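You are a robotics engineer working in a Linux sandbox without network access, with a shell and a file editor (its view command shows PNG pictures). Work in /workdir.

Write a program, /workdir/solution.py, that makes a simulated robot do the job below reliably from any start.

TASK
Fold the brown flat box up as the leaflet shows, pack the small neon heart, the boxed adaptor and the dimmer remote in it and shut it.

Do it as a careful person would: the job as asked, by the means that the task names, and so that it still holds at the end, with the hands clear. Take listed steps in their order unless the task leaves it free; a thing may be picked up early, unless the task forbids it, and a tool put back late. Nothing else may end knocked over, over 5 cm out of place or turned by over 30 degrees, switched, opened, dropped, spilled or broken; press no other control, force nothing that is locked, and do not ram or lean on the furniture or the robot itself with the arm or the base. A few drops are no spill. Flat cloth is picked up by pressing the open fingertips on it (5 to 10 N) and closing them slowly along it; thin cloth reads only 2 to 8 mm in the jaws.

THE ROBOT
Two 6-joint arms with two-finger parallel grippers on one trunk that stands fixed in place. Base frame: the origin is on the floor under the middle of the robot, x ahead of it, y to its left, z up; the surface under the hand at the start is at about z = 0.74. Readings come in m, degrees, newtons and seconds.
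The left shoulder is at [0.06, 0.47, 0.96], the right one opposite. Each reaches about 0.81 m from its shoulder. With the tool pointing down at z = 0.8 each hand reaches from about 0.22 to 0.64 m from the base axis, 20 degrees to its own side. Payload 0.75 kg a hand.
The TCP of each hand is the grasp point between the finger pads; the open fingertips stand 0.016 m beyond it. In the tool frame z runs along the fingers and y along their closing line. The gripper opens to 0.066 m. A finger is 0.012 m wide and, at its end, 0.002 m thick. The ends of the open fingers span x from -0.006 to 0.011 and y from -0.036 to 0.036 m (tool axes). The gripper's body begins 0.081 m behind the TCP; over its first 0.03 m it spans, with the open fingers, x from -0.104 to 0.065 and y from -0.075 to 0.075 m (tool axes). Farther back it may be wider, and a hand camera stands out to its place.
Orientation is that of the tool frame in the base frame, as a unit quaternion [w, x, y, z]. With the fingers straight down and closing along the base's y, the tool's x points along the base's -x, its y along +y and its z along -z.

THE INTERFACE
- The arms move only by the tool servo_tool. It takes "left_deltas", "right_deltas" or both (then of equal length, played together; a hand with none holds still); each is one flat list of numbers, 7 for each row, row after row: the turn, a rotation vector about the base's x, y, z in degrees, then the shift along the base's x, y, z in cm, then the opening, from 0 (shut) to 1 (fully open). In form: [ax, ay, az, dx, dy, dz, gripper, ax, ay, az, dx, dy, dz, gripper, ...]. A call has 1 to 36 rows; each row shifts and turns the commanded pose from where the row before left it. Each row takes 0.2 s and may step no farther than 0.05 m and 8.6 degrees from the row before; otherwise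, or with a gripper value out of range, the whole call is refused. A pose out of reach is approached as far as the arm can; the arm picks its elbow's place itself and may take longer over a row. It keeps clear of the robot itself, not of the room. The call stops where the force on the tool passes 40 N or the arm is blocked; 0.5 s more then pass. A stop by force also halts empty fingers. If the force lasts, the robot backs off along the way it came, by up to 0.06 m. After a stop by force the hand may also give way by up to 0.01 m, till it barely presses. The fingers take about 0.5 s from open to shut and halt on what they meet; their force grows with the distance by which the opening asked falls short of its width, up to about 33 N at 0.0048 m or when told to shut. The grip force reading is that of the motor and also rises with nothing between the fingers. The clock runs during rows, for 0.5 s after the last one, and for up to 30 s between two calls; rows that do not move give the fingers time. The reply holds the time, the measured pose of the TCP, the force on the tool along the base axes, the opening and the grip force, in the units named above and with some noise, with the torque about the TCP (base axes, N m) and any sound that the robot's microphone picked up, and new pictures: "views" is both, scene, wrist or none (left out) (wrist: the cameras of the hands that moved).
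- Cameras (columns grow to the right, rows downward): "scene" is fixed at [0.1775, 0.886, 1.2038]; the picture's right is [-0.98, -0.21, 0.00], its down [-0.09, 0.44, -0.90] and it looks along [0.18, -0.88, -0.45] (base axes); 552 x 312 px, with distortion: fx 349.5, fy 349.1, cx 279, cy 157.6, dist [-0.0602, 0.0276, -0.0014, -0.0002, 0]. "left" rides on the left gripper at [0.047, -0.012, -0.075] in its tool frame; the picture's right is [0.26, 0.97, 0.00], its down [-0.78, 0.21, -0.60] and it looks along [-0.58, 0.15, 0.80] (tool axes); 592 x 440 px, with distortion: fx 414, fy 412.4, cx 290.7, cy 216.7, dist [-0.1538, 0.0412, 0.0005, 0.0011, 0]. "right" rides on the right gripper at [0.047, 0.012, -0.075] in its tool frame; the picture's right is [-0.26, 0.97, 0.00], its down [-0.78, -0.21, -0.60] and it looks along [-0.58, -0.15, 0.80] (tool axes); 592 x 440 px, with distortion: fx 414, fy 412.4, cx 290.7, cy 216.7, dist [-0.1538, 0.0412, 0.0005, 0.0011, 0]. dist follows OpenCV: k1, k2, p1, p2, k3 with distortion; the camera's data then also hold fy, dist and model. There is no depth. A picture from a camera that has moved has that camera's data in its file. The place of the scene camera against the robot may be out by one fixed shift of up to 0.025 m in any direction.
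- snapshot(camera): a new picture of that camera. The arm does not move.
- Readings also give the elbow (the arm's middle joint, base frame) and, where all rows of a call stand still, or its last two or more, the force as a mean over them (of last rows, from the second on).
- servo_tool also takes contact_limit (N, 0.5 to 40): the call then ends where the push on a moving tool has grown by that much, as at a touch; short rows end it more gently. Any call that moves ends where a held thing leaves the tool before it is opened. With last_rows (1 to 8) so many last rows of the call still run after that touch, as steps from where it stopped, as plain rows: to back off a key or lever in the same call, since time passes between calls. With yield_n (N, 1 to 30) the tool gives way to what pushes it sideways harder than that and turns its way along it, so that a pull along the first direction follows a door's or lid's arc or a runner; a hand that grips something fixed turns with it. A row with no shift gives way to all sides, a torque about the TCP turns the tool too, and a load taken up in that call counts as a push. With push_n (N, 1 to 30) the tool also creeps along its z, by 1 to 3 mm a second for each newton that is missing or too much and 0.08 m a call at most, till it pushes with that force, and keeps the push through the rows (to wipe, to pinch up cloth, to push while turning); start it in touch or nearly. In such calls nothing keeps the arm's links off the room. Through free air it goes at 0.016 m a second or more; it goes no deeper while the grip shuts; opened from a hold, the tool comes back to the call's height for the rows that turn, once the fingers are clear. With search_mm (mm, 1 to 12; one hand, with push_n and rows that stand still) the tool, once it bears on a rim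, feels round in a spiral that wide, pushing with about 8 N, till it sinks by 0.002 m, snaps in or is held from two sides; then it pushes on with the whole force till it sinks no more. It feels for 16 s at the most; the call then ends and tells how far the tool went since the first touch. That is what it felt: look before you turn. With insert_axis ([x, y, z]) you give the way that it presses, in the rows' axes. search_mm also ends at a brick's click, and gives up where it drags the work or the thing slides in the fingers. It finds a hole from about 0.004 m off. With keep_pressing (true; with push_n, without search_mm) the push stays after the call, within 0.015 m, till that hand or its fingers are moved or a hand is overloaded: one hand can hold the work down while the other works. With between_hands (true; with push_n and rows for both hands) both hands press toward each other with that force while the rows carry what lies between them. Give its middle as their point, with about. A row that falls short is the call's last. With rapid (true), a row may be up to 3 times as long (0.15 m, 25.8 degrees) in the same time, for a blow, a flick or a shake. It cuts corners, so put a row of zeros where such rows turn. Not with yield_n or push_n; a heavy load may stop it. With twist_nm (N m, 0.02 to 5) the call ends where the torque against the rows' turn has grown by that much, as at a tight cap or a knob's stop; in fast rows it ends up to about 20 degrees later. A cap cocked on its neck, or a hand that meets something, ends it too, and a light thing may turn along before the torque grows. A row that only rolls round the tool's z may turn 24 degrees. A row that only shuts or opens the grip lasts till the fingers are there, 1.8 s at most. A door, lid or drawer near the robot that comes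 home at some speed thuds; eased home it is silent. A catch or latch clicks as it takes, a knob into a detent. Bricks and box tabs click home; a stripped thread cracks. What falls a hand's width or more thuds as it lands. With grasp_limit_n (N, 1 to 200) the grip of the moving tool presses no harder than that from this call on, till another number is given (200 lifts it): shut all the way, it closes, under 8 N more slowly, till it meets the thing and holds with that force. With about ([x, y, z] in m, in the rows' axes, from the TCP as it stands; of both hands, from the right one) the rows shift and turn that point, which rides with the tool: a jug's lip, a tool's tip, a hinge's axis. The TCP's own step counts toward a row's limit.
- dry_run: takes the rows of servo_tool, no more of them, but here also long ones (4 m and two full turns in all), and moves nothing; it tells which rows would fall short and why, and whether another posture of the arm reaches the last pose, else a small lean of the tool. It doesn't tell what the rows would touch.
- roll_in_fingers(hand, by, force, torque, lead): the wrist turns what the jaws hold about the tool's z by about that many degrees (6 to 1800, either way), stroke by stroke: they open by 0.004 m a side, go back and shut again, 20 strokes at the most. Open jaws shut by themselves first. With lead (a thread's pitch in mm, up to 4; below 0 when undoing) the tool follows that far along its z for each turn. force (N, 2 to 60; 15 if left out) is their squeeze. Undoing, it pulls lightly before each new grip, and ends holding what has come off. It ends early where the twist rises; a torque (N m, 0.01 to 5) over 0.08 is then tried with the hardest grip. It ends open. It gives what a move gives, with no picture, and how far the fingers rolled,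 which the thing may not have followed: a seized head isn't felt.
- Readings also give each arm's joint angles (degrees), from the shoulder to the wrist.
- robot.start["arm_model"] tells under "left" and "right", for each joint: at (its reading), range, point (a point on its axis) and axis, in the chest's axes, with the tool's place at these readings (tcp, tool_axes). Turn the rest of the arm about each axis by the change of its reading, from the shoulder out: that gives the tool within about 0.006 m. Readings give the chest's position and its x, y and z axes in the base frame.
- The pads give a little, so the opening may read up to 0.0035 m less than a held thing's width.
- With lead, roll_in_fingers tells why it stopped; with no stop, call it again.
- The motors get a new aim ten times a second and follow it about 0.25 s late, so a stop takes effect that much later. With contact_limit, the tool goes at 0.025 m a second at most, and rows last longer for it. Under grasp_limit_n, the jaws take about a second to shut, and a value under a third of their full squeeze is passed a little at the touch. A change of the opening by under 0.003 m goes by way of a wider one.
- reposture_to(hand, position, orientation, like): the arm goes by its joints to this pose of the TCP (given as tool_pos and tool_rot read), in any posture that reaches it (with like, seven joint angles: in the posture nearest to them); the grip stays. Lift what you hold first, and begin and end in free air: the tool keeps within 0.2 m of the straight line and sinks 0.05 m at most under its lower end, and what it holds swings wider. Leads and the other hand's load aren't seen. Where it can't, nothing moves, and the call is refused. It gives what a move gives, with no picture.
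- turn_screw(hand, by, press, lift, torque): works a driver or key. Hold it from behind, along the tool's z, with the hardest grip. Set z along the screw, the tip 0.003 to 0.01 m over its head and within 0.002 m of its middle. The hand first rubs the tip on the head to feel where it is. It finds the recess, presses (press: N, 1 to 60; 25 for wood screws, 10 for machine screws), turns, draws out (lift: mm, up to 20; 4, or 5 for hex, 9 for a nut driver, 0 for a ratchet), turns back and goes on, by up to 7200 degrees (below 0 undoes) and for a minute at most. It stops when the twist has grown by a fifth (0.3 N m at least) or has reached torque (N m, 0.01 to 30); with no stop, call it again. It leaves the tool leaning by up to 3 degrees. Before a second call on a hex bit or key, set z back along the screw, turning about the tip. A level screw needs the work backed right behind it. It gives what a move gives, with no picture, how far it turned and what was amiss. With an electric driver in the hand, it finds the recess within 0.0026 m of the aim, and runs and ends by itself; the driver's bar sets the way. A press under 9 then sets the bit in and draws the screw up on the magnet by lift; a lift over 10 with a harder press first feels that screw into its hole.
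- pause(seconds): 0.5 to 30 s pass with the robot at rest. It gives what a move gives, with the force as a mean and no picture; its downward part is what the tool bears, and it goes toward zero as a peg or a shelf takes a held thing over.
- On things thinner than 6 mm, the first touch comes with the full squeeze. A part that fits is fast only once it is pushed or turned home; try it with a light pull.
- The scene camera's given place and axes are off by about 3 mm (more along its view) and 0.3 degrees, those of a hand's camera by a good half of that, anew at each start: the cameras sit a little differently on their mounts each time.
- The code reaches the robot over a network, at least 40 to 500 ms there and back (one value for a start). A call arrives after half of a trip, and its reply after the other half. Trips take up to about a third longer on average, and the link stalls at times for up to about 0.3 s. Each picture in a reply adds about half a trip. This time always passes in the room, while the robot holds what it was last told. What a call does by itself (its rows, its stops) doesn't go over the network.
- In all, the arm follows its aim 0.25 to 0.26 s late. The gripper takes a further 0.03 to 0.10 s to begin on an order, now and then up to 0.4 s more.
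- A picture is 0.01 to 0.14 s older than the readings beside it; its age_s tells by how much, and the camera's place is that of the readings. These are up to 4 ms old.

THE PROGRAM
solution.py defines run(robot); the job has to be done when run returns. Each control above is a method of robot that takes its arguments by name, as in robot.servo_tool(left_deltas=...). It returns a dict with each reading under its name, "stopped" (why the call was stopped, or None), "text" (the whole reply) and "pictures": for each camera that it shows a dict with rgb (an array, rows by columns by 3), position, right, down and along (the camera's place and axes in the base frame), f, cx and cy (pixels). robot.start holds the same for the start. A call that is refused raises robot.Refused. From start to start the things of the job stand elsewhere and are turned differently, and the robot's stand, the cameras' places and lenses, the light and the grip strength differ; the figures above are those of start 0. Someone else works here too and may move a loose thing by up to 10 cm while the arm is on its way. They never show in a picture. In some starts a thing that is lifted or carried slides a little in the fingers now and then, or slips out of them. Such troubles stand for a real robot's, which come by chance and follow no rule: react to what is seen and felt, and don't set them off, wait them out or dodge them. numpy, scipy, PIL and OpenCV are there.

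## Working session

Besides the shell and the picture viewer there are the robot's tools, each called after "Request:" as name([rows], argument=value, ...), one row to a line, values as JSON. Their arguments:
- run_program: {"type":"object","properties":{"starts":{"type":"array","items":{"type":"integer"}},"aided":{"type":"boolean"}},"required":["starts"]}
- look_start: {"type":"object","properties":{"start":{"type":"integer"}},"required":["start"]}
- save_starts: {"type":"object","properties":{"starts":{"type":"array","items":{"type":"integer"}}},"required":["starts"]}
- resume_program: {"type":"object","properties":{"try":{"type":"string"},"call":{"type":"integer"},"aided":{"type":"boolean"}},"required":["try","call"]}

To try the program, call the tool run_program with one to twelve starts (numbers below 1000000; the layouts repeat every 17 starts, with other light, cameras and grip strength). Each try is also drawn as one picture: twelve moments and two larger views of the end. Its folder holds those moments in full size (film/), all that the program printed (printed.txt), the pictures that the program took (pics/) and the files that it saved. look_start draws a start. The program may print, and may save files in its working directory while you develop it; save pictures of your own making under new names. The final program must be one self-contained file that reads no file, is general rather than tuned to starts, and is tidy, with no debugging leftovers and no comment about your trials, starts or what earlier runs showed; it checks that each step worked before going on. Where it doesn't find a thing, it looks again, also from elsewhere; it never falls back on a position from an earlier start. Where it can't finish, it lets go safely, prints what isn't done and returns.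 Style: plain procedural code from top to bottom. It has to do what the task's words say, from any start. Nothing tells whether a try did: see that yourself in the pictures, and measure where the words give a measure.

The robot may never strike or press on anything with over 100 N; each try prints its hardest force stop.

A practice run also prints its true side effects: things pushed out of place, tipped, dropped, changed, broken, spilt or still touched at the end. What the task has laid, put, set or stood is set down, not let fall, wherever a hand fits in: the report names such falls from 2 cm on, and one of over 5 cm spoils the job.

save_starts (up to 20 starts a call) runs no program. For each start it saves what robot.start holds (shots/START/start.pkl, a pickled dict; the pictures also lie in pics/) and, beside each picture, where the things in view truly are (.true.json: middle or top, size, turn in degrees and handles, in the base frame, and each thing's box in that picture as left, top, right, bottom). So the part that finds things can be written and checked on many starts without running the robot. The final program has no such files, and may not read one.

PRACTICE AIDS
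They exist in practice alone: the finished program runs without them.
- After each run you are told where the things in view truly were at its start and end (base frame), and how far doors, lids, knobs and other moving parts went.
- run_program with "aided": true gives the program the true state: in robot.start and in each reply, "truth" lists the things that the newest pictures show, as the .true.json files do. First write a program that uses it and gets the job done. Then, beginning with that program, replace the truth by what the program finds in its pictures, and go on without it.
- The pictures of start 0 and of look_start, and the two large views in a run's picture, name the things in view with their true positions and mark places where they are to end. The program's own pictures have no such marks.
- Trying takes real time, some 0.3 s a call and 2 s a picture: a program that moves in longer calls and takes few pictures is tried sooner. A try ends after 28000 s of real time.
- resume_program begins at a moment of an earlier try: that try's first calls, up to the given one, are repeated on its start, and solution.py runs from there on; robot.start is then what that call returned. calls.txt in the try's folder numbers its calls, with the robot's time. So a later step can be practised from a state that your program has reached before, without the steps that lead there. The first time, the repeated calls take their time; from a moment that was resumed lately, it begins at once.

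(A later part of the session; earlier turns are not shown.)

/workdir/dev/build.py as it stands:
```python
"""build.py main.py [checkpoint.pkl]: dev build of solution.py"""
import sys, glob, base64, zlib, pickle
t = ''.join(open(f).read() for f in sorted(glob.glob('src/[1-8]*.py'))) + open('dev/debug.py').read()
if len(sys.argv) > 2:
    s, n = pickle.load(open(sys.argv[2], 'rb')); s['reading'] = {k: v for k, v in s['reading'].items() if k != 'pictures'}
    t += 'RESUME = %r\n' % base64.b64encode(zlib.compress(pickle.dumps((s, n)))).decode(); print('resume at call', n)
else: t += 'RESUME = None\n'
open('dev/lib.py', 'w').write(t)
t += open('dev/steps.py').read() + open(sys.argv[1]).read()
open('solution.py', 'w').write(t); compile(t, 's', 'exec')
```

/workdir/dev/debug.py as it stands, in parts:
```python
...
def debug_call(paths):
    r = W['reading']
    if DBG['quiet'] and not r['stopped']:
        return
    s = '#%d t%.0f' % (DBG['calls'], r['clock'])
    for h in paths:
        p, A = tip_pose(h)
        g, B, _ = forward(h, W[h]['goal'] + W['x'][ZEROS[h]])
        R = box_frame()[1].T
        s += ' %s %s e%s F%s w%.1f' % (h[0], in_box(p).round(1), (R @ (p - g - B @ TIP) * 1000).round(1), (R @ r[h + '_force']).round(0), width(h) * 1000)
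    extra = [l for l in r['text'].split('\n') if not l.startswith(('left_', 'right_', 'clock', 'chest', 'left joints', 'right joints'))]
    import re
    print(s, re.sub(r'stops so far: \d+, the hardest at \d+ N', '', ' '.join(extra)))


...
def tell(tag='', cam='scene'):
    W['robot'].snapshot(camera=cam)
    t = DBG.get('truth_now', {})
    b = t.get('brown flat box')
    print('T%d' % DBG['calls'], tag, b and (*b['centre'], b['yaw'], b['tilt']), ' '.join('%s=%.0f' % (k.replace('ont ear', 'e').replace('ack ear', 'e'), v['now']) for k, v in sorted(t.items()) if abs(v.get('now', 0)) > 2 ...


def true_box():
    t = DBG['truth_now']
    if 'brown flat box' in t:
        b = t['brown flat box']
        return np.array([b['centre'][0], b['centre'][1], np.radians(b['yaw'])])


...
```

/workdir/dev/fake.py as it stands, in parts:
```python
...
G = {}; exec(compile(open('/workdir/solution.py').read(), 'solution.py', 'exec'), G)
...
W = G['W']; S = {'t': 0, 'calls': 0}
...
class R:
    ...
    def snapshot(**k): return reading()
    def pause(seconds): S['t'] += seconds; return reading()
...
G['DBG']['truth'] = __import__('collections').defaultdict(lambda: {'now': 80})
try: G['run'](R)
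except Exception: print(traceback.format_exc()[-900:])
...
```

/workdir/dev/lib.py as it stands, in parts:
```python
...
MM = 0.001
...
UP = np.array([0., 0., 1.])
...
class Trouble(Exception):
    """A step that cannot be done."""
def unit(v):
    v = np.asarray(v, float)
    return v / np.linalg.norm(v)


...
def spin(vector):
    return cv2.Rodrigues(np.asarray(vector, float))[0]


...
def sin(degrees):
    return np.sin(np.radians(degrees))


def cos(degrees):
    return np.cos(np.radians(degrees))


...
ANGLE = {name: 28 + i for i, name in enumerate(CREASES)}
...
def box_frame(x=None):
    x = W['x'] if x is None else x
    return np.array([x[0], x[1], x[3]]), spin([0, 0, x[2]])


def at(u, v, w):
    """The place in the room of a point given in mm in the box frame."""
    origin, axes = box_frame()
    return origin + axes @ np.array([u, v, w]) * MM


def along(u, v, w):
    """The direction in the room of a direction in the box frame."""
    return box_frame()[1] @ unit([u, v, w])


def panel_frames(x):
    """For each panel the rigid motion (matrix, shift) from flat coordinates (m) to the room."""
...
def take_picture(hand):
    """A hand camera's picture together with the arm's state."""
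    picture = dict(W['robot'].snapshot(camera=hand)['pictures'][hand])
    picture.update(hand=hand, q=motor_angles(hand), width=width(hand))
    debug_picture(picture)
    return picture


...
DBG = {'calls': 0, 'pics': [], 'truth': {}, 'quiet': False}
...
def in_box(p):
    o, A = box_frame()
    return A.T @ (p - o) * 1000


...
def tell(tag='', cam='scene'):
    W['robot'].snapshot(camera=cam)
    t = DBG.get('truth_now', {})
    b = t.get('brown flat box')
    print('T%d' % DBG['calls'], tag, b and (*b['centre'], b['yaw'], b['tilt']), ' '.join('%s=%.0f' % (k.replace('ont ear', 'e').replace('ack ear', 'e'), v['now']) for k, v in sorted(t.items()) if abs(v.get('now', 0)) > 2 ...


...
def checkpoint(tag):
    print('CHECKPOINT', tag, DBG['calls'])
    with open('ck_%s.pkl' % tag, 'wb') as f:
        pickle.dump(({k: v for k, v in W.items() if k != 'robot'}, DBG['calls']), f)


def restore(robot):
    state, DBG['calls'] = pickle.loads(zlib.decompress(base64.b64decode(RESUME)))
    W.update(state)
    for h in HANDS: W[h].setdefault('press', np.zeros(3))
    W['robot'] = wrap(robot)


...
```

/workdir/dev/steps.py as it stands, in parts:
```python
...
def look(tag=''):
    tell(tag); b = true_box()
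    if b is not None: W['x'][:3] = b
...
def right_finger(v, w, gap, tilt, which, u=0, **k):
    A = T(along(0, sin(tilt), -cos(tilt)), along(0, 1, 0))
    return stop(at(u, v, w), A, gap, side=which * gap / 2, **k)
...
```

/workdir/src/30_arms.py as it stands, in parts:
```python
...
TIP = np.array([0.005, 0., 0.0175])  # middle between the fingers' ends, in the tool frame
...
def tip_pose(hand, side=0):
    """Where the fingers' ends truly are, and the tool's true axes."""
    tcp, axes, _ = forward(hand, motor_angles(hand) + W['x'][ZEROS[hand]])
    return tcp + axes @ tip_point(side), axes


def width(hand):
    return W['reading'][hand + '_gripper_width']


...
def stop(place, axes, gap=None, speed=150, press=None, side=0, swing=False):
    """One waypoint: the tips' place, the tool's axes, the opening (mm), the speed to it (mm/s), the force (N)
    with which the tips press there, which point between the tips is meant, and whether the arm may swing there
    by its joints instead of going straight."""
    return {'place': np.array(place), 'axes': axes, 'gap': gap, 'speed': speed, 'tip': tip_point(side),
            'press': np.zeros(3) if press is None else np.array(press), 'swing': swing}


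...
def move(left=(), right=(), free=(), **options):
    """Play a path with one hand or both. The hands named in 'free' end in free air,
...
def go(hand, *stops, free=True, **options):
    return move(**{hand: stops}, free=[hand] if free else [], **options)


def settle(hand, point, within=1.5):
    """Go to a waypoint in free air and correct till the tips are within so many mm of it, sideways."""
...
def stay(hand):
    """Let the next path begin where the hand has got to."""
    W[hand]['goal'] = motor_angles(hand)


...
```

```bash
cd /workdir; cat runs/029_start4/printed.txt | head -c 5000
```

```text
T248 pinched w2.0 (0.355, 0.221, 0.742, 0.0, 0) side+=90 side-=78
#249 t307 l [ 76.3 -47.1  25.7] e[2.3 4.4 3.7] F[-0.  0. -3.] w2.6 
T251 held (0.356, 0.221, 0.746, -1.0, 1) front=-3 fre+=136 side+=83 side-=78
T254 rest (0.354, 0.221, 0.742, 0.0, 0) fre+=78 side+=75 side-=78
T265 pinched w2.0 (0.351, 0.222, 0.742, 1.0, 0) fre+=78 side+=75 side-=89
#266 t340 l [-72.8 -50.   24.2] e[1.3 1.5 2.2] F[ 2. -3. -3.] w2.0 
T268 held (0.35, 0.222, 0.746, 1.0, 1) fre+=78 fre-=140 side+=75 side-=90
T271 rest (0.35, 0.222, 0.742, 1.0, 0) fre+=78 fre-=79 side+=75 side-=79
CHECKPOINT ears 272
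T277 lifted (0.346, 0.218, 0.766, 0.0, 10) fre+=78 fre-=79 side+=75 side-=80
#279 t366 r [ -41.3 -156.3   34.6] e[-1.3  0.3 -0.7] F[-1. -2.  2.] w65.7 
#280 t368 l [-97.   23.7  21.2] e[-0.5  3.7 -0.8] F[-1.  4. 19.] w2.0 
T281 lowered (0.347, 0.223, 0.741, 1.0, 0) front=8 fre+=78 fre-=79 inner=3 side+=75 side-=90 top=4
#282 t370 r [ -36.5 -122.    44.7] e[ 3.5 -5.4 -6.6] F[-2. -6.  1.] w66.0 
T283 1 (0.347, 0.223, 0.741, 1.0, 0) front=17 fre+=78 fre-=80 inner=10 side+=75 side-=89 top=11
#284 t372 r [-34.2 -95.1  53. ] e[ 5.8 -8.5 -8.3] F[-3. -7.  0.] w66.0 
T285 2 (0.347, 0.224, 0.741, 1.0, 0) front=40 fre+=78 fre-=86 side+=75 side-=90 top=3
#286 t374 r [-31.5 -66.4  51.7] e[ 8.5 -9.7 -9.7] F[ -3. -10.   4.] w66.0 
T287 3 (0.348, 0.224, 0.741, 1.0, 0) front=73 fre+=84 fre-=89 side+=73 side-=90
#289 t381 r [ -41.  -176.1  151.9] e[-1.   0.6 -1.4] F[ 1.  2. -2.] w65.7 
T290 front rest (0.348, 0.224, 0.741, 2.0, 0) front=39 fre+=78 fre-=86 side+=73 side-=90
T292 carried (0.362, 0.113, 0.741, -1.0, 0) front=39 fre+=78 fre-=86 side+=73 side-=90
CHECKPOINT front 292
#294 t390 r [  -8.7 -113.1   84.6] e[ 1.3  1.8 -3.2] F[-3. -5.  0.] w49.8 
T295 a (0.364, 0.115, 0.741, 1.0, 0) front=39 fre+=78 fre-=86 side+=73 side-=90
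#296 t392 r [ -8.2 -63.8  54.7] e[ 1.8  1.1 -4.1] F[-4. -6.  2.] w49.8 
T297 b (0.364, 0.114, 0.741, 1.0, 0) front=39 fre+=78 fre-=86 side+=73 side-=90
#298 t394 r [ -9.6 -67.3  38.6] e[ 0.4 -0.4 -4.4] F[-4. -7.  1.] w38.0 
T299 c (0.364, 0.114, 0.741, 1.0, 0) front=39 fre+=78 fre-=86 side+=73 side-=90
#300 t396 r [-10.  -72.4  23. ] e[-0.   0.1 -7.6] F[-0.  1.  1.] w24.8 
T301 d (0.364, 0.113, 0.741, 1.0, 0) front=39 fre+=78 fre-=86 side+=73 side-=90
#302 t397 r [-10.  -77.5  19.5] e[ 0.   0.5 -6.3] F[ 4.  8. -1.] w11.9 
T303 e (0.364, 0.113, 0.741, 1.0, 0) front=39 fre+=78 fre-=86 side+=73 side-=90
#304 t399 r [-10.6 -79.8  19.1] e[-0.6 -1.8 -6.9] F[-0.  1. -1.] w0.0 
T305 f (0.364, 0.113, 0.741, 0.0, 0) front=39 fre+=78 fre-=86 side+=73 side-=90
#307 t405 r [-10.2 -79.7  21.7] e[-0.2 -1.7 -5.9] F[ 1.  1. -2.] w24.1 
T308 opened (0.364, 0.112, 0.741, 0.0, 0) front=39 fre+=78 fre-=86 side+=73 side-=90
CHECKPOINT rolled 308
```

```bash
cd /workdir
cat > dev/f4.py <<'E'
def reach(hand, point, within=2.5, tries=3):
    for _ in range(tries):
        go(hand, point)
        place, axes = tip_pose(hand)
        if np.linalg.norm(place + axes @ (point['tip'] - TIP) - point['place']) < within * MM: break
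def run(robot):
    restore(robot); DBG['quiet'] = True
    N = lambda v, w, **k: right_finger(v, w, 66, 40, -1, -20, **k)
    go('right', N(-190, 60), N(-150, 35, speed=60))
    go('right', N(-110, 42, speed=60)); DBG['quiet'] = False
    reach('right', N(-85, 42, speed=40)); tell('up')
    W['reading'] = W['robot'].pause(seconds=4); DBG['quiet'] = True
    go('right', N(-130, 42, speed=80), N(-190, 80)); look('front rest')
    F = lambda v, w, gap=50, tilt=5, **k: right_finger(v, w, gap, tilt, 1, -10, **k)
    go('right', N(-240, 100), F(-185, 90, tilt=15)); reach('right', F(-170, 60, tilt=15, speed=80))
    DBG['quiet'] = False
    go('right', F(-125, 80, tilt=10, speed=50)); go('right', F(-90, 90, speed=50)); tell('a')
    go('right', F(-61, 90, speed=40), F(-45, 76, speed=40)); reach('right', F(-40, 61, speed=40)); tell('b')
    reach('right', F(-48, 44, 38, 3, speed=20)); tell('c')
    reach('right', F(-60, 31, 25, 2, speed=20)); tell('d')
    go('right', F(-72, 26, 12, 2, speed=20)); tell('e')
    go('right', F(-78, 26, 0, 2, speed=20), free=False); tell('f')
    W['reading'] = W['robot'].pause(seconds=4)
    go('right', F(-66, 28, 24, 2, speed=20), free=False); look('opened')
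    checkpoint('rolled')
E
python3 dev/build.py dev/f4.py runs/029_start4/ck_front.pkl; python3 dev/fake.py
```

```text
resume at call 292
CHECKPOINT rolled 309
fake {'t': 31.1, 'calls': 15}
```

Request:
resume_program(try="029_start4", call=292, aided=true)

```text
start 4: the program ran to its end; ended at 433 s after 35 calls; force stops 2, the hardest at 44 N; side effects: order box inner is still touched; order box left side is still touched; picture: runs/030_start4/film.png
truly, at the start (base frame, m): brown flat box middle [0.391, 0.135, 0.741], turned -10.0 degrees; small neon heart middle [0.578, -0.184, 0.749], turned 95.0 degrees; brown flat box inside top [0.391, 0.137, 0.743], turned -10.0 degrees; boxed adaptor middle [0.445, -0.15, 0.752], turned -106.0 degrees; dimmer remote middle [0.322, -0.143, 0.748], turned -102.0 degrees; slotted deck middle [0.475, -0.35, 0.773], turned -90.0 degrees; brown flat box left side middle [0.27, 0.156, 0.741], turned to 0.0 degrees (shut 90.0, open 0.0); pink light bar middle [0.34, -0.355, 0.749], turned -90.0 degrees; deck rest middle [0.475, -0.35, 0.75], turned -90.0 degrees; brown flat box left front ear middle [0.252, 0.05, 0.741], turned to -0.0 degrees (shut 90.0, open 0.0); brown flat box front wall middle [0.373, 0.028, 0.741], turned to -0.0 degrees (shut 90.0, open 0.0); green light bar middle [0.295, -0.355, 0.749], turned -90.0 degrees; brown flat box wall top middle [0.368, -0.001, 0.741], turned to -0.0 degrees (shut 90.0, open 0.0); brown flat box left back ear middle [0.288, 0.262, 0.741], turned to 0.0 degrees (shut 90.0, open 0.0); brown flat box back wall middle [0.409, 0.242, 0.741], turned to -0.0 degrees (shut 90.0, open 0.0); blue light bar middle [0.25, -0.355, 0.749], turned -90.0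 degrees
truly, at the end (base frame, m): brown flat box middle [0.362, 0.105, 0.742], turned -2.0 degrees; small neon heart middle [0.578, -0.184, 0.749], turned 95.0 degrees; brown flat box inside top [0.362, 0.106, 0.743], turned -2.0 degrees; boxed adaptor middle [0.445, -0.15, 0.752], turned -106.0 degrees; dimmer remote middle [0.322, -0.143, 0.748], turned -102.0 degrees; brown flat box inner wall middle [0.36, 0.051, 0.789], turned to 12.7 degrees (shut 90.0, open 0.0); brown flat box left side middle [0.266, 0.108, 0.769], turned to 89.9 degrees (shut 90.0, open 0.0); brown flat box wall top middle [0.359, 0.022, 0.794], turned to 93.7 degrees (shut 90.0, open 0.0); brown flat box front wall middle [0.359, 0.021, 0.768], turned to 85.3 degrees (shut 90.0, open 0.0); brown flat box left front ear middle [0.292, 0.028, 0.768], turned to 89.3 degrees (shut 90.0, open 0.0); brown flat box left back ear middle [0.269, 0.215, 0.769], turned to -1.1 degrees (shut 90.0, open 0.0); brown flat box right front ear middle [0.426, 0.024, 0.768], turned to 89.4 degrees (shut 90.0, open 0.0); brown flat box right side middle [0.459, 0.101, 0.769], turned to 90.1 degrees (shut 90.0, open 0.0); brown flat box back wall middle [0.366, 0.213, 0.742], turned to -0.6 degrees (shut 90.0, open 0.0); brown flat box left lid wing middle [0.257, 0.323, 0.742], turned to 0.5 degrees (shut 90.0, open 0.0); brown flat box right back ear middle [0.462, 0.209, 0.769], turned to 0.1 degrees (shut 90.0, open 0.0)
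truly, parts that move: brown flat box left side turns from 90 (shut) to 0 (open) degrees: 0 at the start, 0 to 90.5 on the way, 89.9 at the end; brown flat box left front ear turns from 90 (shut) to 0 (open) degrees: -0 at the start, -1.3 to 139.5 on the way, 89.3 at the end; brown flat box front wall turns from 90 (shut) to 0 (open) degrees: -0 at the start, -2.8 to 91.1 on the way, 85.3 at the end; brown flat box wall top turns from 90 (shut) to 0 (open) degrees: -0 at the start, -1.3 to 93.7 on the way, 93.7 at the end; brown flat box left back ear turns from 90 (shut) to 0 (open) degrees: 0 at the start, -1.2 to 0 on the way, -1.1 at the end; brown flat box back wall turns from 90 (shut) to 0 (open) degrees: -0 at the start, -1.4 to 0.2 on the way, -0.6 at the end; brown flat box right side turns from 90 (shut) to 0 (open) degrees: 74.2 at the start, 70.6 to 90.3 on the way, 90.1 at the end; brown flat box right back ear turns from 90 (shut) to 0 (open) degrees: 0.1 at the start, 0.1 to 0.1 on the way, 0.1 at the end
#295 t390 r [-17.3 -61.1  61.7] e[ 2.7 -1.4 -1.5] F[-3. -6.  2.] w66.0 
#296 t391 r [-17.5 -60.8  61.3] e[ 2.5 -1.1 -1.9] F[ 3.  1. -1.] w66.0 
#297 t392 r [-20.1 -62.   60.9] e[-0.1 -2.2 -2.3] F[ 2.  0. -3.] w66.0 
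T298 up (0.363, 0.113, 0.741, 0.0, 0) front=84 fre+=87 fre-=89 side+=71 side-=90
T301 front rest (0.363, 0.112, 0.741, 0.0, 0) front=46 fre+=78 fre-=87 side+=71 side-=90
#305 t404 r [  -9.  -153.6   74.1] e[ 1.  -4.  -1.6] F[-1. -4.  1.] w49.8 
#306 t406 r [ -10.1 -116.1   83.6] e[-0.1 -1.2 -4.3] F[-2. -5.  0.] w49.5 
T307 a (0.363, 0.113, 0.741, 0.0, 0) front=87 fre+=88 fre-=89 inner=4 side+=71 side-=90 top=4
#308 t408 r [ -5.4 -75.   74.7] e[ 4.6 -5.1  0.9] F[ -4. -11.   2.] w48.8 
#309 t410 r [ -4.9 -64.2  62.2] e[5.1 0.7 3.4] F[ -4. -11.   6.] w48.8 
#310 t410 r [ -5.4 -64.5  60.8] e[4.6 0.4 2. ] F[6. 4. 8.] w49.8 
#311 t411 r [ -6.3 -65.7  60.3] e[ 3.7 -0.8  1.4] F[ 2. -2.  7.] w50.2 
T312 b (0.365, 0.114, 0.741, 2.0, 0) front=91 fre+=116 fre-=92 inner=13 side+=80 side-=90 top=67
#313 t413 r [ -9.1 -60.7  55.7] e[ 0.9  6.3 12.7] F[ 2. -2. 12.] w38.0 
#314 t415 r [ -9.2 -62.6  54.1] e[ 0.8  4.4 11.1] F[ 2. -3. 20.] w38.3 
#315 t416 r [ -9.3 -61.9  54.1] e[ 0.7  5.1 11.1] F[ 1. -2. 26.] w38.3 
T316 c (0.364, 0.112, 0.741, 1.0, 0) front=90 fre+=118 fre-=90 inner=10 side+=87 side-=90 top=80
#317 t418 r [ -8.9 -65.   54. ] e[ 1.1  7.5 23.4] F[2. 3. 4.] w34.0  stopped in row 6 (right hand): the force on the tool passed its limit at 44 N (the readings are from after the stop); the commanded pose is now the measured one
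#318 t420 r [ -8.9 -61.   56.5] e[ 1.1 11.5 26. ] F[-1. -0. 19.] w24.8 
#319 t422 r [ -8.9 -61.2  54.9] e[ 1.1 11.3 24.4] F[-5. -5. 30.] w24.1 
T320 d (0.364, 0.113, 0.742, 1.0, 0) front=90 fre+=107 fre-=90 side+=90 side-=90 top=92
#321 t424 r [ -8.8 -62.3  55.9] e[ 1.2 15.7 30.1] F[4. 3. 7.] w21.5  stopped in row 3 (right hand): the force on the tool passed its limit at 40 N (the readings are from after the stop); the commanded pose is now the measured one
T322 e (0.364, 0.113, 0.741, 1.0, 0) front=90 fre+=99 fre-=91 side+=88 side-=90 top=84
#323 t426 r [ -7.7 -63.1  51.3] e[ 2.3 14.9 25.3] F[ 1.  5. 19.] w0.0 
T324 f (0.364, 0.113, 0.741, 1.0, 0) front=85 fre+=90 fre-=89 inner=14 side+=90 side-=90 top=93
#326 t433 r [-13.4 -58.5  52.6] e[-3.4 19.5 25. ] F[ 1.  7. 11.] w22.8 
T327 opened (0.362, 0.105, 0.742, -2.0, 0) front=85 fre+=89 fre-=89 inner=13 side+=90 side-=90 top=94
CHECKPOINT rolled 327
```

```bash
cd /workdir
cat > dev/steps.py <<'E'
T = tool_axes
DOWN = -UP
def look(tag='', hand=None):
    if hand: take_picture(hand)
    else: W['robot'].snapshot(camera='scene')
    t = DBG.get('truth_now', {})
    if hand and 'brown flat box' not in t or tag.split(' ')[0] in ANGLE and tag.split(' ')[0] not in t:
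        W['robot'].snapshot(camera='scene'); t = dict(t, **DBG.get('truth_now', {})); DBG['truth_now'] = t
    show(tag); b = true_box()
    if b is not None: W['x'][:3] = b
    for k, v in t.items():
        if k in ANGLE: W['x'][ANGLE[k]] = np.radians(v['now'])
def angle(name): return np.degrees(W['x'][ANGLE[name]])
def reach(hand, point, within=2.5, tries=3):
    for _ in range(tries):
        if not go(hand, point): return False
        place, axes = tip_pose(hand)
        if np.linalg.norm(place + axes @ (point['tip'] - TIP) - point['place']) < within * MM: break
    return True
def wait(seconds): W['reading'] = W['robot'].pause(seconds=seconds)
def rise(hand, z=0.87):
    p, A = tip_pose(hand)
    go(hand, stop([p[0], p[1], max(p[2], z)], A))
def park(hand):
    rise(hand)
    go(hand, stop([0.33, -0.25 if hand == 'right' else 0.4, 0.97], T(DOWN, [0, 1, 0]), 66, swing=True))
def press_on(hand, u, v, w, A, f=12, gap=66):
    go(hand, stop(at(u, v, w + 100), A, gap, swing=True)); settle(hand, stop(at(u, v, w + 18), A, speed=120), 2)
    go(hand, stop(at(u, v, w - 3), A, speed=25), free=False)
    stay(hand); p = tip_pose(hand)[0]
    go(hand, stop(p, A, press=DOWN * f), free=False)
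    return p
def let_go(hand, up=0.09):
    stay(hand); p, A = tip_pose(hand)
    go(hand, stop(p + UP * 0.015, A, speed=50), stop(p + UP * up, A))
def drag(goal):
    both = abs(goal[2] - np.degrees(W['x'][2])) > 4
    grips = {'left': (0, 150 if both else 40, T(along(0, -0.3, -1), along(1, 0, 0)))}
    if both: grips['right'] = (-30, -160, T(along(0, 0.55, -1), along(1, 0, 0)))
    Q = spin([0, 0, np.radians(goal[2]) - W['x'][2]]) if both else np.eye(3)
    o = box_frame()[0]; paths = {}
    for hand, (u, v, A) in grips.items():
        p = press_on(hand, u, v, 3, A, 8, 20)
        p2 = np.r_[goal[:2], o[2]] + Q @ (p - o)
        paths[hand] = (p, p2, A)
    n = max(np.linalg.norm(p2 - p) for p, p2, A in paths.values())
    move(**{h: [stop(p2, Q @ A, speed=60 * np.linalg.norm(p2 - p) / n + 1, press=DOWN * 8 + 5 * unit(p2 - p))] for h, (p, p2, A) in paths.items()})
    for hand in paths: let_go(hand)
    W['x'][:2] = goal[:2]
    if both: park('right')
    look('dragged', 'left')
def cycle(name, crease, out, length, flip, over):
    hand = 'left'; theta = angle(name); fork = theta > 55
    crease, out = np.array(crease, float), np.array(out, float)
    axes = lambda beta: T(along(*(out * sin(beta)), -cos(beta)), flip * along(*out, 0))
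    inside = min(45, 60 - length * cos(theta)) if fork else 60 - length if theta < 20 else 8
    gap = min(66, inside + length * cos(theta) + (6 if theta < 20 else 12)) if not fork else 66
    spot = crease - out * inside
    tip = -flip * gap / 2
    go(hand, stop(at(*spot, 80), axes(-2), gap, side=tip, swing=True), grasp_limit_n=200)
    settle(hand, stop(at(*spot, max(20, 8 + length * sin(theta))), axes(-2), side=tip))
    go(hand, stop(at(*spot, 12), axes(-2), speed=60, side=tip), stop(at(*spot, 1), axes(-2), speed=20, side=tip), free=False)
    stay(hand); p = tip_pose(hand, tip)[0]; f = DOWN * 11
    go(hand, stop(p, axes(-2.2), press=f, side=tip), free=False)
    f = f + DOWN * np.clip(19 - W['reading'][hand + '_force'][2], 0, 7)
    pose = lambda b, g, ask=None, **k: stop(p, axes(b), ask, **{'speed': 30, 'press': f, 'side': -g / 2 * flip, **k})
    log = []
    if fork:
        b = 32; g = (inside * sin(over) + 1.5 + 1.5 * cos(over)) / sin(over - b)
        go(hand, pose(b, 66, speed=40), *[pose(b, x, x, speed=12) for x in np.linspace(66, g, 8)[1:]], free=False)
        wait(5); r = W['reading']; log += ['fork g%.0f w%.0f N%.0f z%.0f' % (g, width(hand) * 1000, r[hand + '_finger_force'], r[hand + '_force'][2])]
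        if DBG.get('held'): tell('held')
        go(hand, pose(b, 60, 60, speed=60, press=DOWN * 4), pose(0, 66, 66, speed=60, press=DOWN * 2), free=False)
        stay(hand); go(hand, stop(p + UP * 0.09, axes(0), side=-33 * flip))
    else:
        go(hand, pose(-2.2, gap), pose(-2.2, gap - 6, gap - 20), free=False, grasp_limit_n=5)
        still = 0
        for b in [0, 12, 24, 36] + [46] * 12:
            g = width(hand) / MM
            go(hand, pose(b, g, max(0, g - 12)), free=False, grasp_limit_n=10)
            r = W['reading']; log += ['|b%d w%.0f N%.0f z%.0f' % (b, width(hand) * 1000, r[hand + '_finger_force'], r[hand + '_force'][2])]
            if r[hand + '_finger_force'] < 1 and theta < 20: break
            still = still + 1 if b >= 46 and abs(g - width(hand) / MM) < 1.5 else 0
            if still > 2 or width(hand) < 0.016 and b >= 36: break
        g = width(hand) / MM
        stay(hand); p = tip_pose(hand, -g / 2 * flip)[0]
        back = max(0, b - 30) if g > 20 else 0; wide = min(66, g + 25)
        go(hand, pose(back, g, speed=60, press=DOWN * 6), stop(p + UP * 0.005, axes(back), side=-g / 2 * flip), free=False)
        go(hand, stop(p + UP * 0.007, axes(back), wide, side=-wide / 2 * flip), stop(p + UP * 0.09, axes(0), 66, side=-wide / 2 * flip), grasp_limit_n=200)
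    print(*log); look(name + ' rest', 'left')
def fold(name, crease, out, length, flip, over, enough):
    for k in range(7):
        cycle(name, crease, out, length, flip, over)
        if angle(name) > enough: return
        if angle(name) > enough - 8: over += 4
    raise Trouble(name)
def ear(s, e, flip, top=135):
    name = ('front' if e < 0 else 'back') + ' ear' + '-+'[s > 0]
    def pose(a, w, out=0, **k):
        d = np.array([-s * sin(a), e * cos(a), 0]); n = np.array([cos(a), s * e * sin(a), 0])
        return stop(at(*(np.array([s * (96.5 + out), e * 78.3, w]) + 35 * d)), T(DOWN, flip * along(*n)), **k)
    out = 40 * cos(angle('side' + name[-1])) - 35 * sin(angle(name))
    go('left', pose(0, 120, out, gap=44, swing=True)); settle('left', pose(0, 68, out), 3)
    go('left', pose(0, 22, out, speed=60), pose(0, 22, 0, gap=0, speed=15), free=False, grasp_limit_n=200)
    go('left', *[pose(a, 22, speed=80) for a in np.linspace(0, top, 14)[1:]], free=False)
    wait(4)
    go('left', *[pose(a, 22, speed=80) for a in np.linspace(top, 80, 6)[1:]], pose(80, 24, gap=25), free=False)
    go('left', pose(80, 70), pose(80, 120, gap=66))
    look(name, 'left')
def right_finger(v, w, gap, tilt, which, u=0, **k):
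    A = T(along(0, sin(tilt), -cos(tilt)), along(0, 1, 0))
    return stop(at(u, v, w), A, gap, side=which * gap / 2, **k)
def front_up():
    A = T(DOWN, along(-1, 0, 0))
    go('left', stop(at(-98, 25, 120), A, 40, swing=True), stop(at(-98, 25, 70), A))
    go('left', stop(at(-98, 25, 22), A, speed=60), stop(at(-96.5, 25, 22), A, 0, speed=15), free=False)
    go('left', stop(at(-96.5, 25, 60), A, speed=50), free=False)
    N = lambda v, w, **k: right_finger(v, w, 66, 45, -1, -40, **k)
    go('right', N(-250, 110, swing=True), N(-225, 55))
    go('right', N(-180, 12, speed=60))
    go('left', stop(at(-96.5, 25, 23), A, speed=50), free=False)
    go('right', N(-165, 18, speed=40), N(-140, 30, speed=40), N(-110, 42, speed=40))
    reach('right', N(-82, 42, speed=40)); wait(4); tell('front held')
    go('right', N(-130, 42, speed=80), N(-190, 80), N(-240, 110)); look('front rest', 'right')
def carry(goal):
    stay('left'); p, A = tip_pose('left')
    o, R = box_frame(); Q = spin([0, 0, np.radians(goal[2]) - W['x'][2]])
    go('left', stop(np.r_[goal[:2], o[2]] + Q @ (p - o), Q @ A, speed=60), free=False)
    W['x'][:3] = goal[0], goal[1], np.radians(goal[2])
def roll():
    F = lambda v, w, gap=50, tilt=5, **k: right_finger(v, w, gap, tilt, 1, -15, **k)
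    go('right', F(-200, 130, 66, tilt=15)); look('carried', 'right')
    reach('right', F(-175, 60, tilt=15, speed=80))
    go('right', F(-125, 80, tilt=10, speed=50), F(-90, 90, speed=50))
    DBG['quiet'] = False
    go('right', F(-61, 90, speed=40), F(-45, 76, speed=40)); reach('right', F(-40, 61, speed=40), tries=2); tell('b')
    reach('right', F(-48, 44, 38, 3, speed=20), tries=2); tell('c')
    if angle_now('inner') + angle_now('top') < 105: raise Trouble('roll')
    reach('right', F(-60, 31, 25, 2, speed=20), tries=2); tell('d')
    go('right', F(-72, 26, 12, 2, speed=20)); tell('e')
    go('right', F(-78, 26, 0, 2, speed=20), free=False); tell('f')
    wait(3)
    go('right', F(-66, 28, 24, 2, speed=20), free=False); DBG['quiet'] = True
    go('right', F(-66, 70, 24, 2), F(-66, 130, 66, 2)); look('opened', 'right')
def angle_now(name): return DBG['truth'][name]['now']
def left_off():
    stay('left'); p, A = tip_pose('left')
    go('left', stop(p + UP * 0.002, A, 30), stop(p + UP * 0.11, A))
def hold_front():
    press_on('right', -10, -78.5, 56, T(along(0, 0.58, -1), along(1, 0, 0)), 10)
E
python3 - <<'E'
t=open('/workdir/dev/debug.py').read()
t=t.replace("""    W['robot'].snapshot(camera=cam)
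    t = DBG.get('truth_now', {})""","""    W['robot'].snapshot(camera=cam); show(tag)


def show(tag):
    t = DBG.get('truth_now', {})""")
t=t.replace("    if DBG['quiet'] and not r['stopped']:","    if DBG['quiet'] and not r['stopped'] and 'click' not in r['text'] and 'thud' not in r['text'] and 'out of reach' not in r['text']:")
open('/workdir/dev/debug.py','w').write(t)
t=open('/workdir/dev/fake.py').read()
t=t.replace("try: G['run'](R)","""G['show'] = lambda tag: None
def fl(tag='', hand=None):
    n = tag.split(' rest')[0]
    if n in G['ANGLE']: W['x'][G['ANGLE'][n]] = min(W['x'][G['ANGLE'][n]] + 0.58, 1.75)
G['look'] = fl
try: G['run'](R)""")
open('/workdir/dev/fake.py','w').write(t)
E
cat > dev/g1.py <<'E'
def run(robot):
    restore(robot); DBG['quiet'] = True; DBG['held'] = True
    park('right'); rise('left')
    drag((0.365, 0.22, 0))
    fold('side+', (96.5, 0), (1, 0), 53.2, 1, 150, 85)
    drag((0.388, 0.22, np.degrees(W['x'][2])))
    fold('side-', (-96.5, -20), (-1, 0), 53.2, -1, 150, 85)
    drag((0.365, 0.22, np.degrees(W['x'][2])))
    checkpoint('sides')
    for s in (1, -1):
        go('left', stop(at(s * 96, -20, 150), T(DOWN, along(-s, 0, 0)), swing=True))
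        press_on('right', -s * 70, -178, 3, T(along(0, 0.55, -1), along(1, 0, 0)), gap=20)
        ear(s, -1, -s)
        let_go('right')
    front_up()
    carry((0.372, 0.11, 0))
    checkpoint('front')
    roll()
    left_off()
    checkpoint('rolled')
E
python3 dev/build.py dev/g1.py runs/006_start4/ck_cal.pkl; python3 dev/fake.py | tail -12
```

```text
resume at call 18
|b0 w34 N5 z0 |b12 w22 N5 z0 |b24 w10 N5 z0 |b36 w2 N5 z0
|b0 w32 N5 z0 |b12 w20 N5 z0 |b24 w8 N5 z0 |b36 w2 N5 z0
fork g22 w22 N5 z0
|b0 w34 N5 z0 |b12 w22 N5 z0 |b24 w10 N5 z0 |b36 w2 N5 z0
|b0 w32 N5 z0 |b12 w20 N5 z0 |b24 w8 N5 z0 |b36 w2 N5 z0
fork g22 w22 N5 z0
CHECKPOINT sides 106
CHECKPOINT front 143
CHECKPOINT rolled 156
fake {'t': 259.9999999999998, 'calls': 132}
```

```bash
cd /workdir; cat >> dev/steps.py <<'E'
def folded(**angles):
    x = W['x'].copy()
    for name, a in angles.items(): x[ANGLE[name.replace('_p', '+').replace('_m', '-')]] = np.radians(a)
    return panel_frames(x)
def on(frames, name, u, v, w):
    matrix, shift = frames[name]
    return matrix @ np.array([u, v, w]) * MM + shift
def back_up():
    def pose(back, lid, **k):
        tilt = (back + lid) / 2
        return stop(on(folded(back=back, lid=lid, wing_p=90), 'wing+', 92.2 + 20, 210, 1.5), T(along(0, sin(tilt), -cos(tilt)), along(1, 0, 0)), **k)
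    A = T(DOWN, along(1, 0, 0))
    go('left', stop(at(93, 210, 120), A, 40, swing=True), stop(at(93, 210, 65), A))
    go('left', pose(0, 0, speed=60), pose(0, 0, gap=0, speed=15), free=False)
    go('left', *[pose(b, b / 5, speed=70) for b in range(10, 91, 10)], free=False); wait(4); tell('back held')
    go('left', *[pose(b, b / 5, speed=70) for b in (80, 70, 60, 50)], free=False)
    stay('left'); p, A = tip_pose('left')
    go('left', stop(p, A, 30), stop(p - 0.07 * A[:, 2], A), stop(p - 0.07 * A[:, 2] + 0.1 * UP, T(DOWN, along(1, 0, 0)), 66))
    look('back rest', 'left')
def pusher(back, lid, tilt=30, off=0, **k):
    f = folded(back=back, lid=lid); a = max(back + lid, 75)
    p = on(f, 'lid', 0, 287.5, 0) - 25 * MM * along(0, cos(a), sin(a)) + MM * (5 * sin(a) + off) * along(0, sin(a), -cos(a))
    return stop(p, T(along(0, -sin(tilt), -cos(tilt)), along(-1, 0, 0)), 66, **k)
def shut():
    b, l = angle('back'), angle('lid')
    s = pusher(b, l, off=25); s2 = dict(s, place=s['place'] + UP * 0.06, swing=True)
    go('left', s2, s)
    DBG['quiet'] = False
    go('left', pusher(b, l, speed=60), pusher((b + 90) / 2, l + 13, speed=80), pusher(90, l + 26, speed=80)); tell('s1')
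    for lid in (55, 68, 78, 84, 90):
        go('left', pusher(90, lid, speed=50)); tell('lid %d' % lid)
    reach('left', pusher(90, 91, speed=30)); wait(5); tell('pressed')
    DBG['quiet'] = True
    let_go('left'); tell('released'); wait(3); let_go('right'); tell('end')
E
cat >> dev/g1.py <<'E'
    if angle('inner') < 80: return
    hold_front()
    ear(1, 1, 1); ear(-1, 1, -1)
    let_go('right')
    checkpoint('backears')
    fold('wing+', (92.2, 225), (1, 0), 44.9, 1, 152, 85)
    if W['x'][0] < 0.375: drag((0.38, 0.11, np.degrees(W['x'][2])))
    fold('wing-', (-92.2, 225), (-1, 0), 44.9, -1, 152, 85)
    fold('flap', (0, 287.5), (0, 1), 45.5, 1, 168, 92)
    checkpoint('wings')
    hold_front()
    back_up()
    checkpoint('back')
    shut()
E
sed -i "s/(0, 150 if both else 40, T(along(0, -0.3, -1)/(0, 150 if both else 40 if angle('back ear+') < 30 else 190, T(along(0, -0.3, -1)/" dev/steps.py
python3 dev/build.py dev/g1.py runs/006_start4/ck_cal.pkl; sed -i "s/^G\['look'\] = fl/G['look'] = fl; G['angle0'] = G['angle']; G['angle'] = lambda n: 90 if n == 'inner' else G['angle0'](n)/" dev/fake.py; python3 dev/fake.py | tail -12
```

```text
resume at call 18
  File "solution.py", line 317, in go
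    return move(**{hand: stops}, free=[hand] if free else [], **options)
  File "solution.py", line 292, in move
    paths = {hand: plan(hand, stops) for hand, stops in zip(HANDS, (left, right)) if len(stops)}
                   ~~~~^^^^^^^^^^^^^
  File "solution.py", line 264, in plan
    path = (swinging if point['swing'] else straight)(hand, q, point, least)
  File "solution.py", line 241, in straight
    raise Trouble(f'the {hand} hand cannot reach {point["place"].round(3)}')
Trouble: the left hand cannot reach [0.472 0.173 0.867]

fake {'t': 481.20000000000056, 'calls': 248}
```

```bash
cd /workdir; sed -i "s/wing_p=90), 'wing+', 92.2 + 20, 210/wing_m=90), 'wing-', -92.2 - 20, 210/; s/at(93, 210, 120)/at(-93, 210, 120)/; s/at(93, 210, 65)/at(-93, 210, 65)/" dev/steps.py; python3 dev/build.py dev/g1.py runs/006_start4/ck_cal.pkl; python3 dev/fake.py | tail -12
```

```text
resume at call 18
|b0 w34 N5 z0 |b12 w22 N5 z0 |b24 w10 N5 z0 |b36 w2 N5 z0
|b0 w26 N5 z0 |b12 w14 N5 z0 |b24 w2 N5 z0 |b36 w2 N5 z0
fork g23 w23 N5 z0
|b0 w34 N5 z0 |b12 w22 N5 z0 |b24 w10 N5 z0 |b36 w2 N5 z0
|b0 w26 N5 z0 |b12 w14 N5 z0 |b24 w2 N5 z0 |b36 w2 N5 z0
fork g23 w23 N5 z0
|b0 w34 N5 z0 |b12 w22 N5 z0 |b24 w10 N5 z0 |b36 w2 N5 z0
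|b0 w26 N5 z0 |b12 w14 N5 z0 |b24 w2 N5 z0 |b36 w2 N5 z0
fork g13 w13 N5 z0
CHECKPOINT wings 271
CHECKPOINT back 281
fake {'t': 524.3000000000008, 'calls': 261}
```

Request:
resume_program(try="006_start4", call=18, aided=true)

```text
start 4: the program crashed; ended at 172 s after 107 calls; force stops 0; side effects: none; picture: runs/031_start4/film.png
truly, at the start (base frame, m): brown flat box middle [0.391, 0.135, 0.741], turned -10.0 degrees; small neon heart middle [0.578, -0.184, 0.749], turned 95.0 degrees; brown flat box inside top [0.391, 0.137, 0.743], turned -10.0 degrees; boxed adaptor middle [0.445, -0.15, 0.752], turned -106.0 degrees; dimmer remote middle [0.322, -0.143, 0.748], turned -102.0 degrees; slotted deck middle [0.475, -0.35, 0.773], turned -90.0 degrees; brown flat box left side middle [0.27, 0.156, 0.741], turned to 0.0 degrees (shut 90.0, open 0.0); pink light bar middle [0.34, -0.355, 0.749], turned -90.0 degrees; deck rest middle [0.475, -0.35, 0.75], turned -90.0 degrees; brown flat box left front ear middle [0.252, 0.05, 0.741], turned to -0.0 degrees (shut 90.0, open 0.0); brown flat box front wall middle [0.373, 0.028, 0.741], turned to -0.0 degrees (shut 90.0, open 0.0); green light bar middle [0.295, -0.355, 0.749], turned -90.0 degrees; brown flat box wall top middle [0.368, -0.001, 0.741], turned to -0.0 degrees (shut 90.0, open 0.0); brown flat box left back ear middle [0.288, 0.262, 0.741], turned to 0.0 degrees (shut 90.0, open 0.0); brown flat box back wall middle [0.409, 0.242, 0.741], turned to -0.0 degrees (shut 90.0, open 0.0); blue light bar middle [0.25, -0.355, 0.749], turned -90.0 degrees
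truly, at the end (base frame, m): brown flat box middle [0.358, 0.222, 0.742], turned 1.0 degrees; small neon heart middle [0.578, -0.184, 0.749], turned 95.0 degrees; brown flat box inside top [0.358, 0.224, 0.743], turned 1.0 degrees; boxed adaptor middle [0.445, -0.15, 0.752], turned -106.0 degrees; dimmer remote middle [0.322, -0.143, 0.748], turned -102.0 degrees; brown flat box right side middle [0.473, 0.224, 0.76], turned to 44.1 degrees (shut 90.0, open 0.0); brown flat box right front ear middle [0.475, 0.117, 0.76], turned to 0.1 degrees (shut 90.0, open 0.0); brown flat box right back ear middle [0.472, 0.332, 0.76], turned to 0.1 degrees (shut 90.0, open 0.0); brown flat box front wall middle [0.359, 0.114, 0.742], turned to 0.1 degrees (shut 90.0, open 0.0); brown flat box back wall middle [0.356, 0.331, 0.742], turned to -0.0 degrees (shut 90.0, open 0.0); leaflet middle [0.694, 0.244, 0.873], turned -87.0 degrees; brown flat box wall top middle [0.36, 0.084, 0.742], turned to -0.1 degrees (shut 90.0, open 0.0); brown flat box inner wall middle [0.36, 0.055, 0.742], turned to 0.1 degrees (shut 90.0, open 0.0); brown flat box right lid wing middle [0.467, 0.439, 0.742], turned to 0.2 degrees (shut 90.0, open 0.0); pink light bar middle [0.34, -0.355, 0.749], turned -90.0 degrees; brown flat box lid middle [0.355, 0.434, 0.741], turned to 0.0 degrees (shut 90.0, open 0.0)
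truly, parts that move: brown flat box left side turns from 90 (shut) to 0 (open) degrees: 0 at the start, 0 to 0.2 on the way, 0.2 at the end; brown flat box left front ear turns from 90 (shut) to 0 (open) degrees: -0 at the start, -0 to 0.1 on the way, 0.1 at the end; brown flat box front wall turns from 90 (shut) to 0 (open) degrees: -0 at the start, -0 to 0.3 on the way, 0.1 at the end; brown flat box wall top turns from 90 (shut) to 0 (open) degrees: -0 at the start, -0.2 to -0 on the way, -0.1 at the end; brown flat box left back ear turns from 90 (shut) to 0 (open) degrees: 0 at the start, 0 to 0.1 on the way, 0.1 at the end; brown flat box back wall turns from 90 (shut) to 0 (open) degrees: -0 at the start, -0 to 0.1 on the way, -0 at the end; brown flat box inner wall turns from 90 (shut) to 0 (open) degrees: -0 at the start, -0 to 0.2 on the way, 0.1 at the end; brown flat box right front ear turns from 90 (shut) to 0 (open) degrees: -0 at the start, -0 to 0.1 on the way, 0.1 at the end
T37 dragged (0.375, 0.214, 0.742, -2.0, 0) 
|b0 w61 N8 z12 |b12 w51 N0 z13
T50 side+ rest (0.375, 0.215, 0.742, -2.0, 0) 
|b0 w61 N8 z11 |b12 w51 N0 z12
T60 side+ rest (0.376, 0.214, 0.741, -2.0, 0) 
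|b0 w58 N9 z12 |b12 w48 N0 z11
T71 side+ rest (0.377, 0.214, 0.741, -2.0, 0) 
|b0 w62 N9 z11 |b12 w61 N8 z9 |b24 w48 N0 z8
T82 side+ rest (0.376, 0.215, 0.742, -1.0, 0) side+=4
|b0 w62 N9 z12 |b12 w61 N8 z11 |b24 w50 N0 z6
T94 side+ rest (0.37, 0.217, 0.741, -1.0, 0) side+=9
#107 t148 l [116.7   6.9  18. ] e[2.2 0.9 1.2] F[ 1. -0.  1.] w39.6 stopped in row 6 (left hand): the held thing left the tool; the commanded pose is now the measured one
|b0 w61 N9 z10 |b12 w54 N3 z5 |b24 w50 N8 z9 |b36 w49 N8 z8 |b46 w49 N8 z21 |b46 w49 N8 z20 |b46 w49 N8 z20
T109 side+ rest (0.358, 0.219, 0.742, 1.0, 0) side+=27
|b0 w44 N3 z7 |b12 w41 N9 z8 |b24 w40 N9 z8 |b36 w39 N8 z10 |b46 w39 N9 z18 |b46 w39 N8 z20 |b46 w39 N8 z20
T125 side+ rest (0.358, 0.222, 0.742, 1.0, 0) side+=44
Traceback (most recent call last):
  File "solution.py", line 767, in run
    fold('side+', (96.5, 0), (1, 0), 53.2, 1, 150, 85)
    ~~~~^^^^^^^^^^^^^^^^^^^^^^^^^^^^^^^^^^^^^^^^^^^^^^
  File "solution.py", line 674, in fold
    raise Trouble(name)
<run_path>.Trouble: side+
```

```bash
cd /workdir; cat runs/031_start4/printed.txt | head -c 6000
```

```text
T37 dragged (0.375, 0.214, 0.742, -2.0, 0) 
|b0 w61 N8 z12 |b12 w51 N0 z13
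T50 side+ rest (0.375, 0.215, 0.742, -2.0, 0) 
|b0 w61 N8 z11 |b12 w51 N0 z12
T60 side+ rest (0.376, 0.214, 0.741, -2.0, 0) 
|b0 w58 N9 z12 |b12 w48 N0 z11
T71 side+ rest (0.377, 0.214, 0.741, -2.0, 0) 
|b0 w62 N9 z11 |b12 w61 N8 z9 |b24 w48 N0 z8
T82 side+ rest (0.376, 0.215, 0.742, -1.0, 0) side+=4
|b0 w62 N9 z12 |b12 w61 N8 z11 |b24 w50 N0 z6
T94 side+ rest (0.37, 0.217, 0.741, -1.0, 0) side+=9
#107 t148 l [116.7   6.9  18. ] e[2.2 0.9 1.2] F[ 1. -0.  1.] w39.6 stopped in row 6 (left hand): the held thing left the tool; the commanded pose is now the measured one
|b0 w61 N9 z10 |b12 w54 N3 z5 |b24 w50 N8 z9 |b36 w49 N8 z8 |b46 w49 N8 z21 |b46 w49 N8 z20 |b46 w49 N8 z20
T109 side+ rest (0.358, 0.219, 0.742, 1.0, 0) side+=27
|b0 w44 N3 z7 |b12 w41 N9 z8 |b24 w40 N9 z8 |b36 w39 N8 z10 |b46 w39 N9 z18 |b46 w39 N8 z20 |b46 w39 N8 z20
T125 side+ rest (0.358, 0.222, 0.742, 1.0, 0) side+=44
Traceback (most recent call last):
  File "solution.py", line 767, in run
    fold('side+', (96.5, 0), (1, 0), 53.2, 1, 150, 85)
    ~~~~^^^^^^^^^^^^^^^^^^^^^^^^^^^^^^^^^^^^^^^^^^^^^^
  File "solution.py", line 674, in fold
    raise Trouble(name)
<run_path>.Trouble: side+
```

```bash
cd /workdir; cat > dev/g2.py <<'E'
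def first(name, crease, out, length, flip, variant, F=18, N=9):
    hand = 'left'
    crease, out = np.array(crease, float), np.array(out, float)
    axes = lambda beta: T(along(*(out * sin(beta)), -cos(beta)), flip * along(*out, 0))
    spot = crease + out * (length + (6 if variant == 'A' else 4.5)); o = 33 * flip
    go(hand, stop(at(*spot, 80), axes(-4), 66, side=o, swing=True), grasp_limit_n=200)
    settle(hand, stop(at(*spot, 18), axes(-4), side=o))
    go(hand, stop(at(*spot, 9), axes(-4), speed=60, side=o), stop(at(*spot, -2), axes(-4), speed=20, side=o), free=False)
    stay(hand); p = tip_pose(hand, o)[0]
    log = []
    def note(tag):
        r = W['reading']; g = width(hand) / MM; a, b = in_box(tip_pose(hand, -g / 2 * flip)[0]), in_box(tip_pose(hand, g / 2 * flip)[0])
        log.append('|%s w%.0f N%.0f z%.0f d%.0f h%.1f,%.1f' % (tag, g, r[hand + '_finger_force'], r[hand + '_force'][2], (crease - a[:2]) @ out, a[2], b[2]))
    if variant == 'A':
        go(hand, stop(p, axes(-4), press=DOWN * 3, side=o), stop(p - along(*out, 0) * 0.013, axes(-4), speed=20, press=DOWN * 3, side=o), free=False); note('slid')
        stay(hand); p = tip_pose(hand, o)[0]
        go(hand, stop(p, axes(-3.6), press=DOWN * F, side=o), free=False); note('pressed')
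        m = p - 0.033 * along(*out, 0) + UP * 0.0015
        go(hand, *[stop(m, axes(-3.6 + 0.3 * k), 66 - 1.3 * k, press=DOWN * F) for k in range(1, 9)], free=False, grasp_limit_n=7); note('ramp')
    else:
        go(hand, stop(p, axes(-3.8), press=DOWN * F, side=o), free=False); note('pressed')
        m = p - 0.033 * along(*out, 0) + UP * 0.0015
        go(hand, *[stop(m, axes(-3.8 + 0.2 * k), 48, press=DOWN * F) for k in range(1, 14)], free=False, grasp_limit_n=5); note('ramp')
    g = width(hand) / MM
    stay(hand); p = tip_pose(hand, -g / 2 * flip)[0]
    for b in (8, 18, 28, 38, 46):
        g = width(hand) / MM
        go(hand, stop(p, axes(b), g - 10, speed=30, press=DOWN * F, side=-g / 2 * flip), free=False, grasp_limit_n=N); note(b)
        if W['reading'][hand + '_finger_force'] < 1: break
    g = width(hand) / MM
    go(hand, stop(p, axes(max(0, b - 30)), 66, speed=60, press=DOWN * 6, side=-33 * flip), stop(p + UP * 0.09, axes(0), side=-33 * flip), grasp_limit_n=200)
    print(name, variant, *log); look(name + ' rest')
def run(robot):
    restore(robot); DBG['quiet'] = True
    park('right'); rise('left')
    for a in [('side+', (96.5, 20), (1, 0), 53.2, 1), ('side-', (-96.5, 20), (-1, 0), 53.2, -1), ('wing+', (92.2, 225), (1, 0), 44.9, 1), ('wing-', (-92.2, 225), (-1, 0), 44.9, -1), ('flap', (0, 287.5), (0, 1), 45.5, 1)]:
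        first(*a, 'A')
E
python3 dev/build.py dev/g2.py runs/006_start4/ck_cal.pkl; python3 dev/fake.py | tail -3 | cut -c1-150
```

```text
resume at call 18
wing- A |slid w66 N5 z0 d28 h2.6,-2.0 |pressed w66 N5 z0 d28 h2.1,-2.0 |ramp w56 N5 z0 d23 h0.1,-1.1 |8 w46 N5 z0 d18 h0.8,7.1 |18 w36 N5 z0 d18 h1.6,
flap A |slid w66 N5 z0 d27 h2.6,-2.0 |pressed w66 N5 z0 d27 h2.1,-2.0 |ramp w56 N5 z0 d22 h0.1,-1.1 |8 w46 N5 z0 d17 h0.8,7.1 |18 w36 N5 z0 d18 h1.6,1
fake {'t': 101.69999999999992, 'calls': 63}
```

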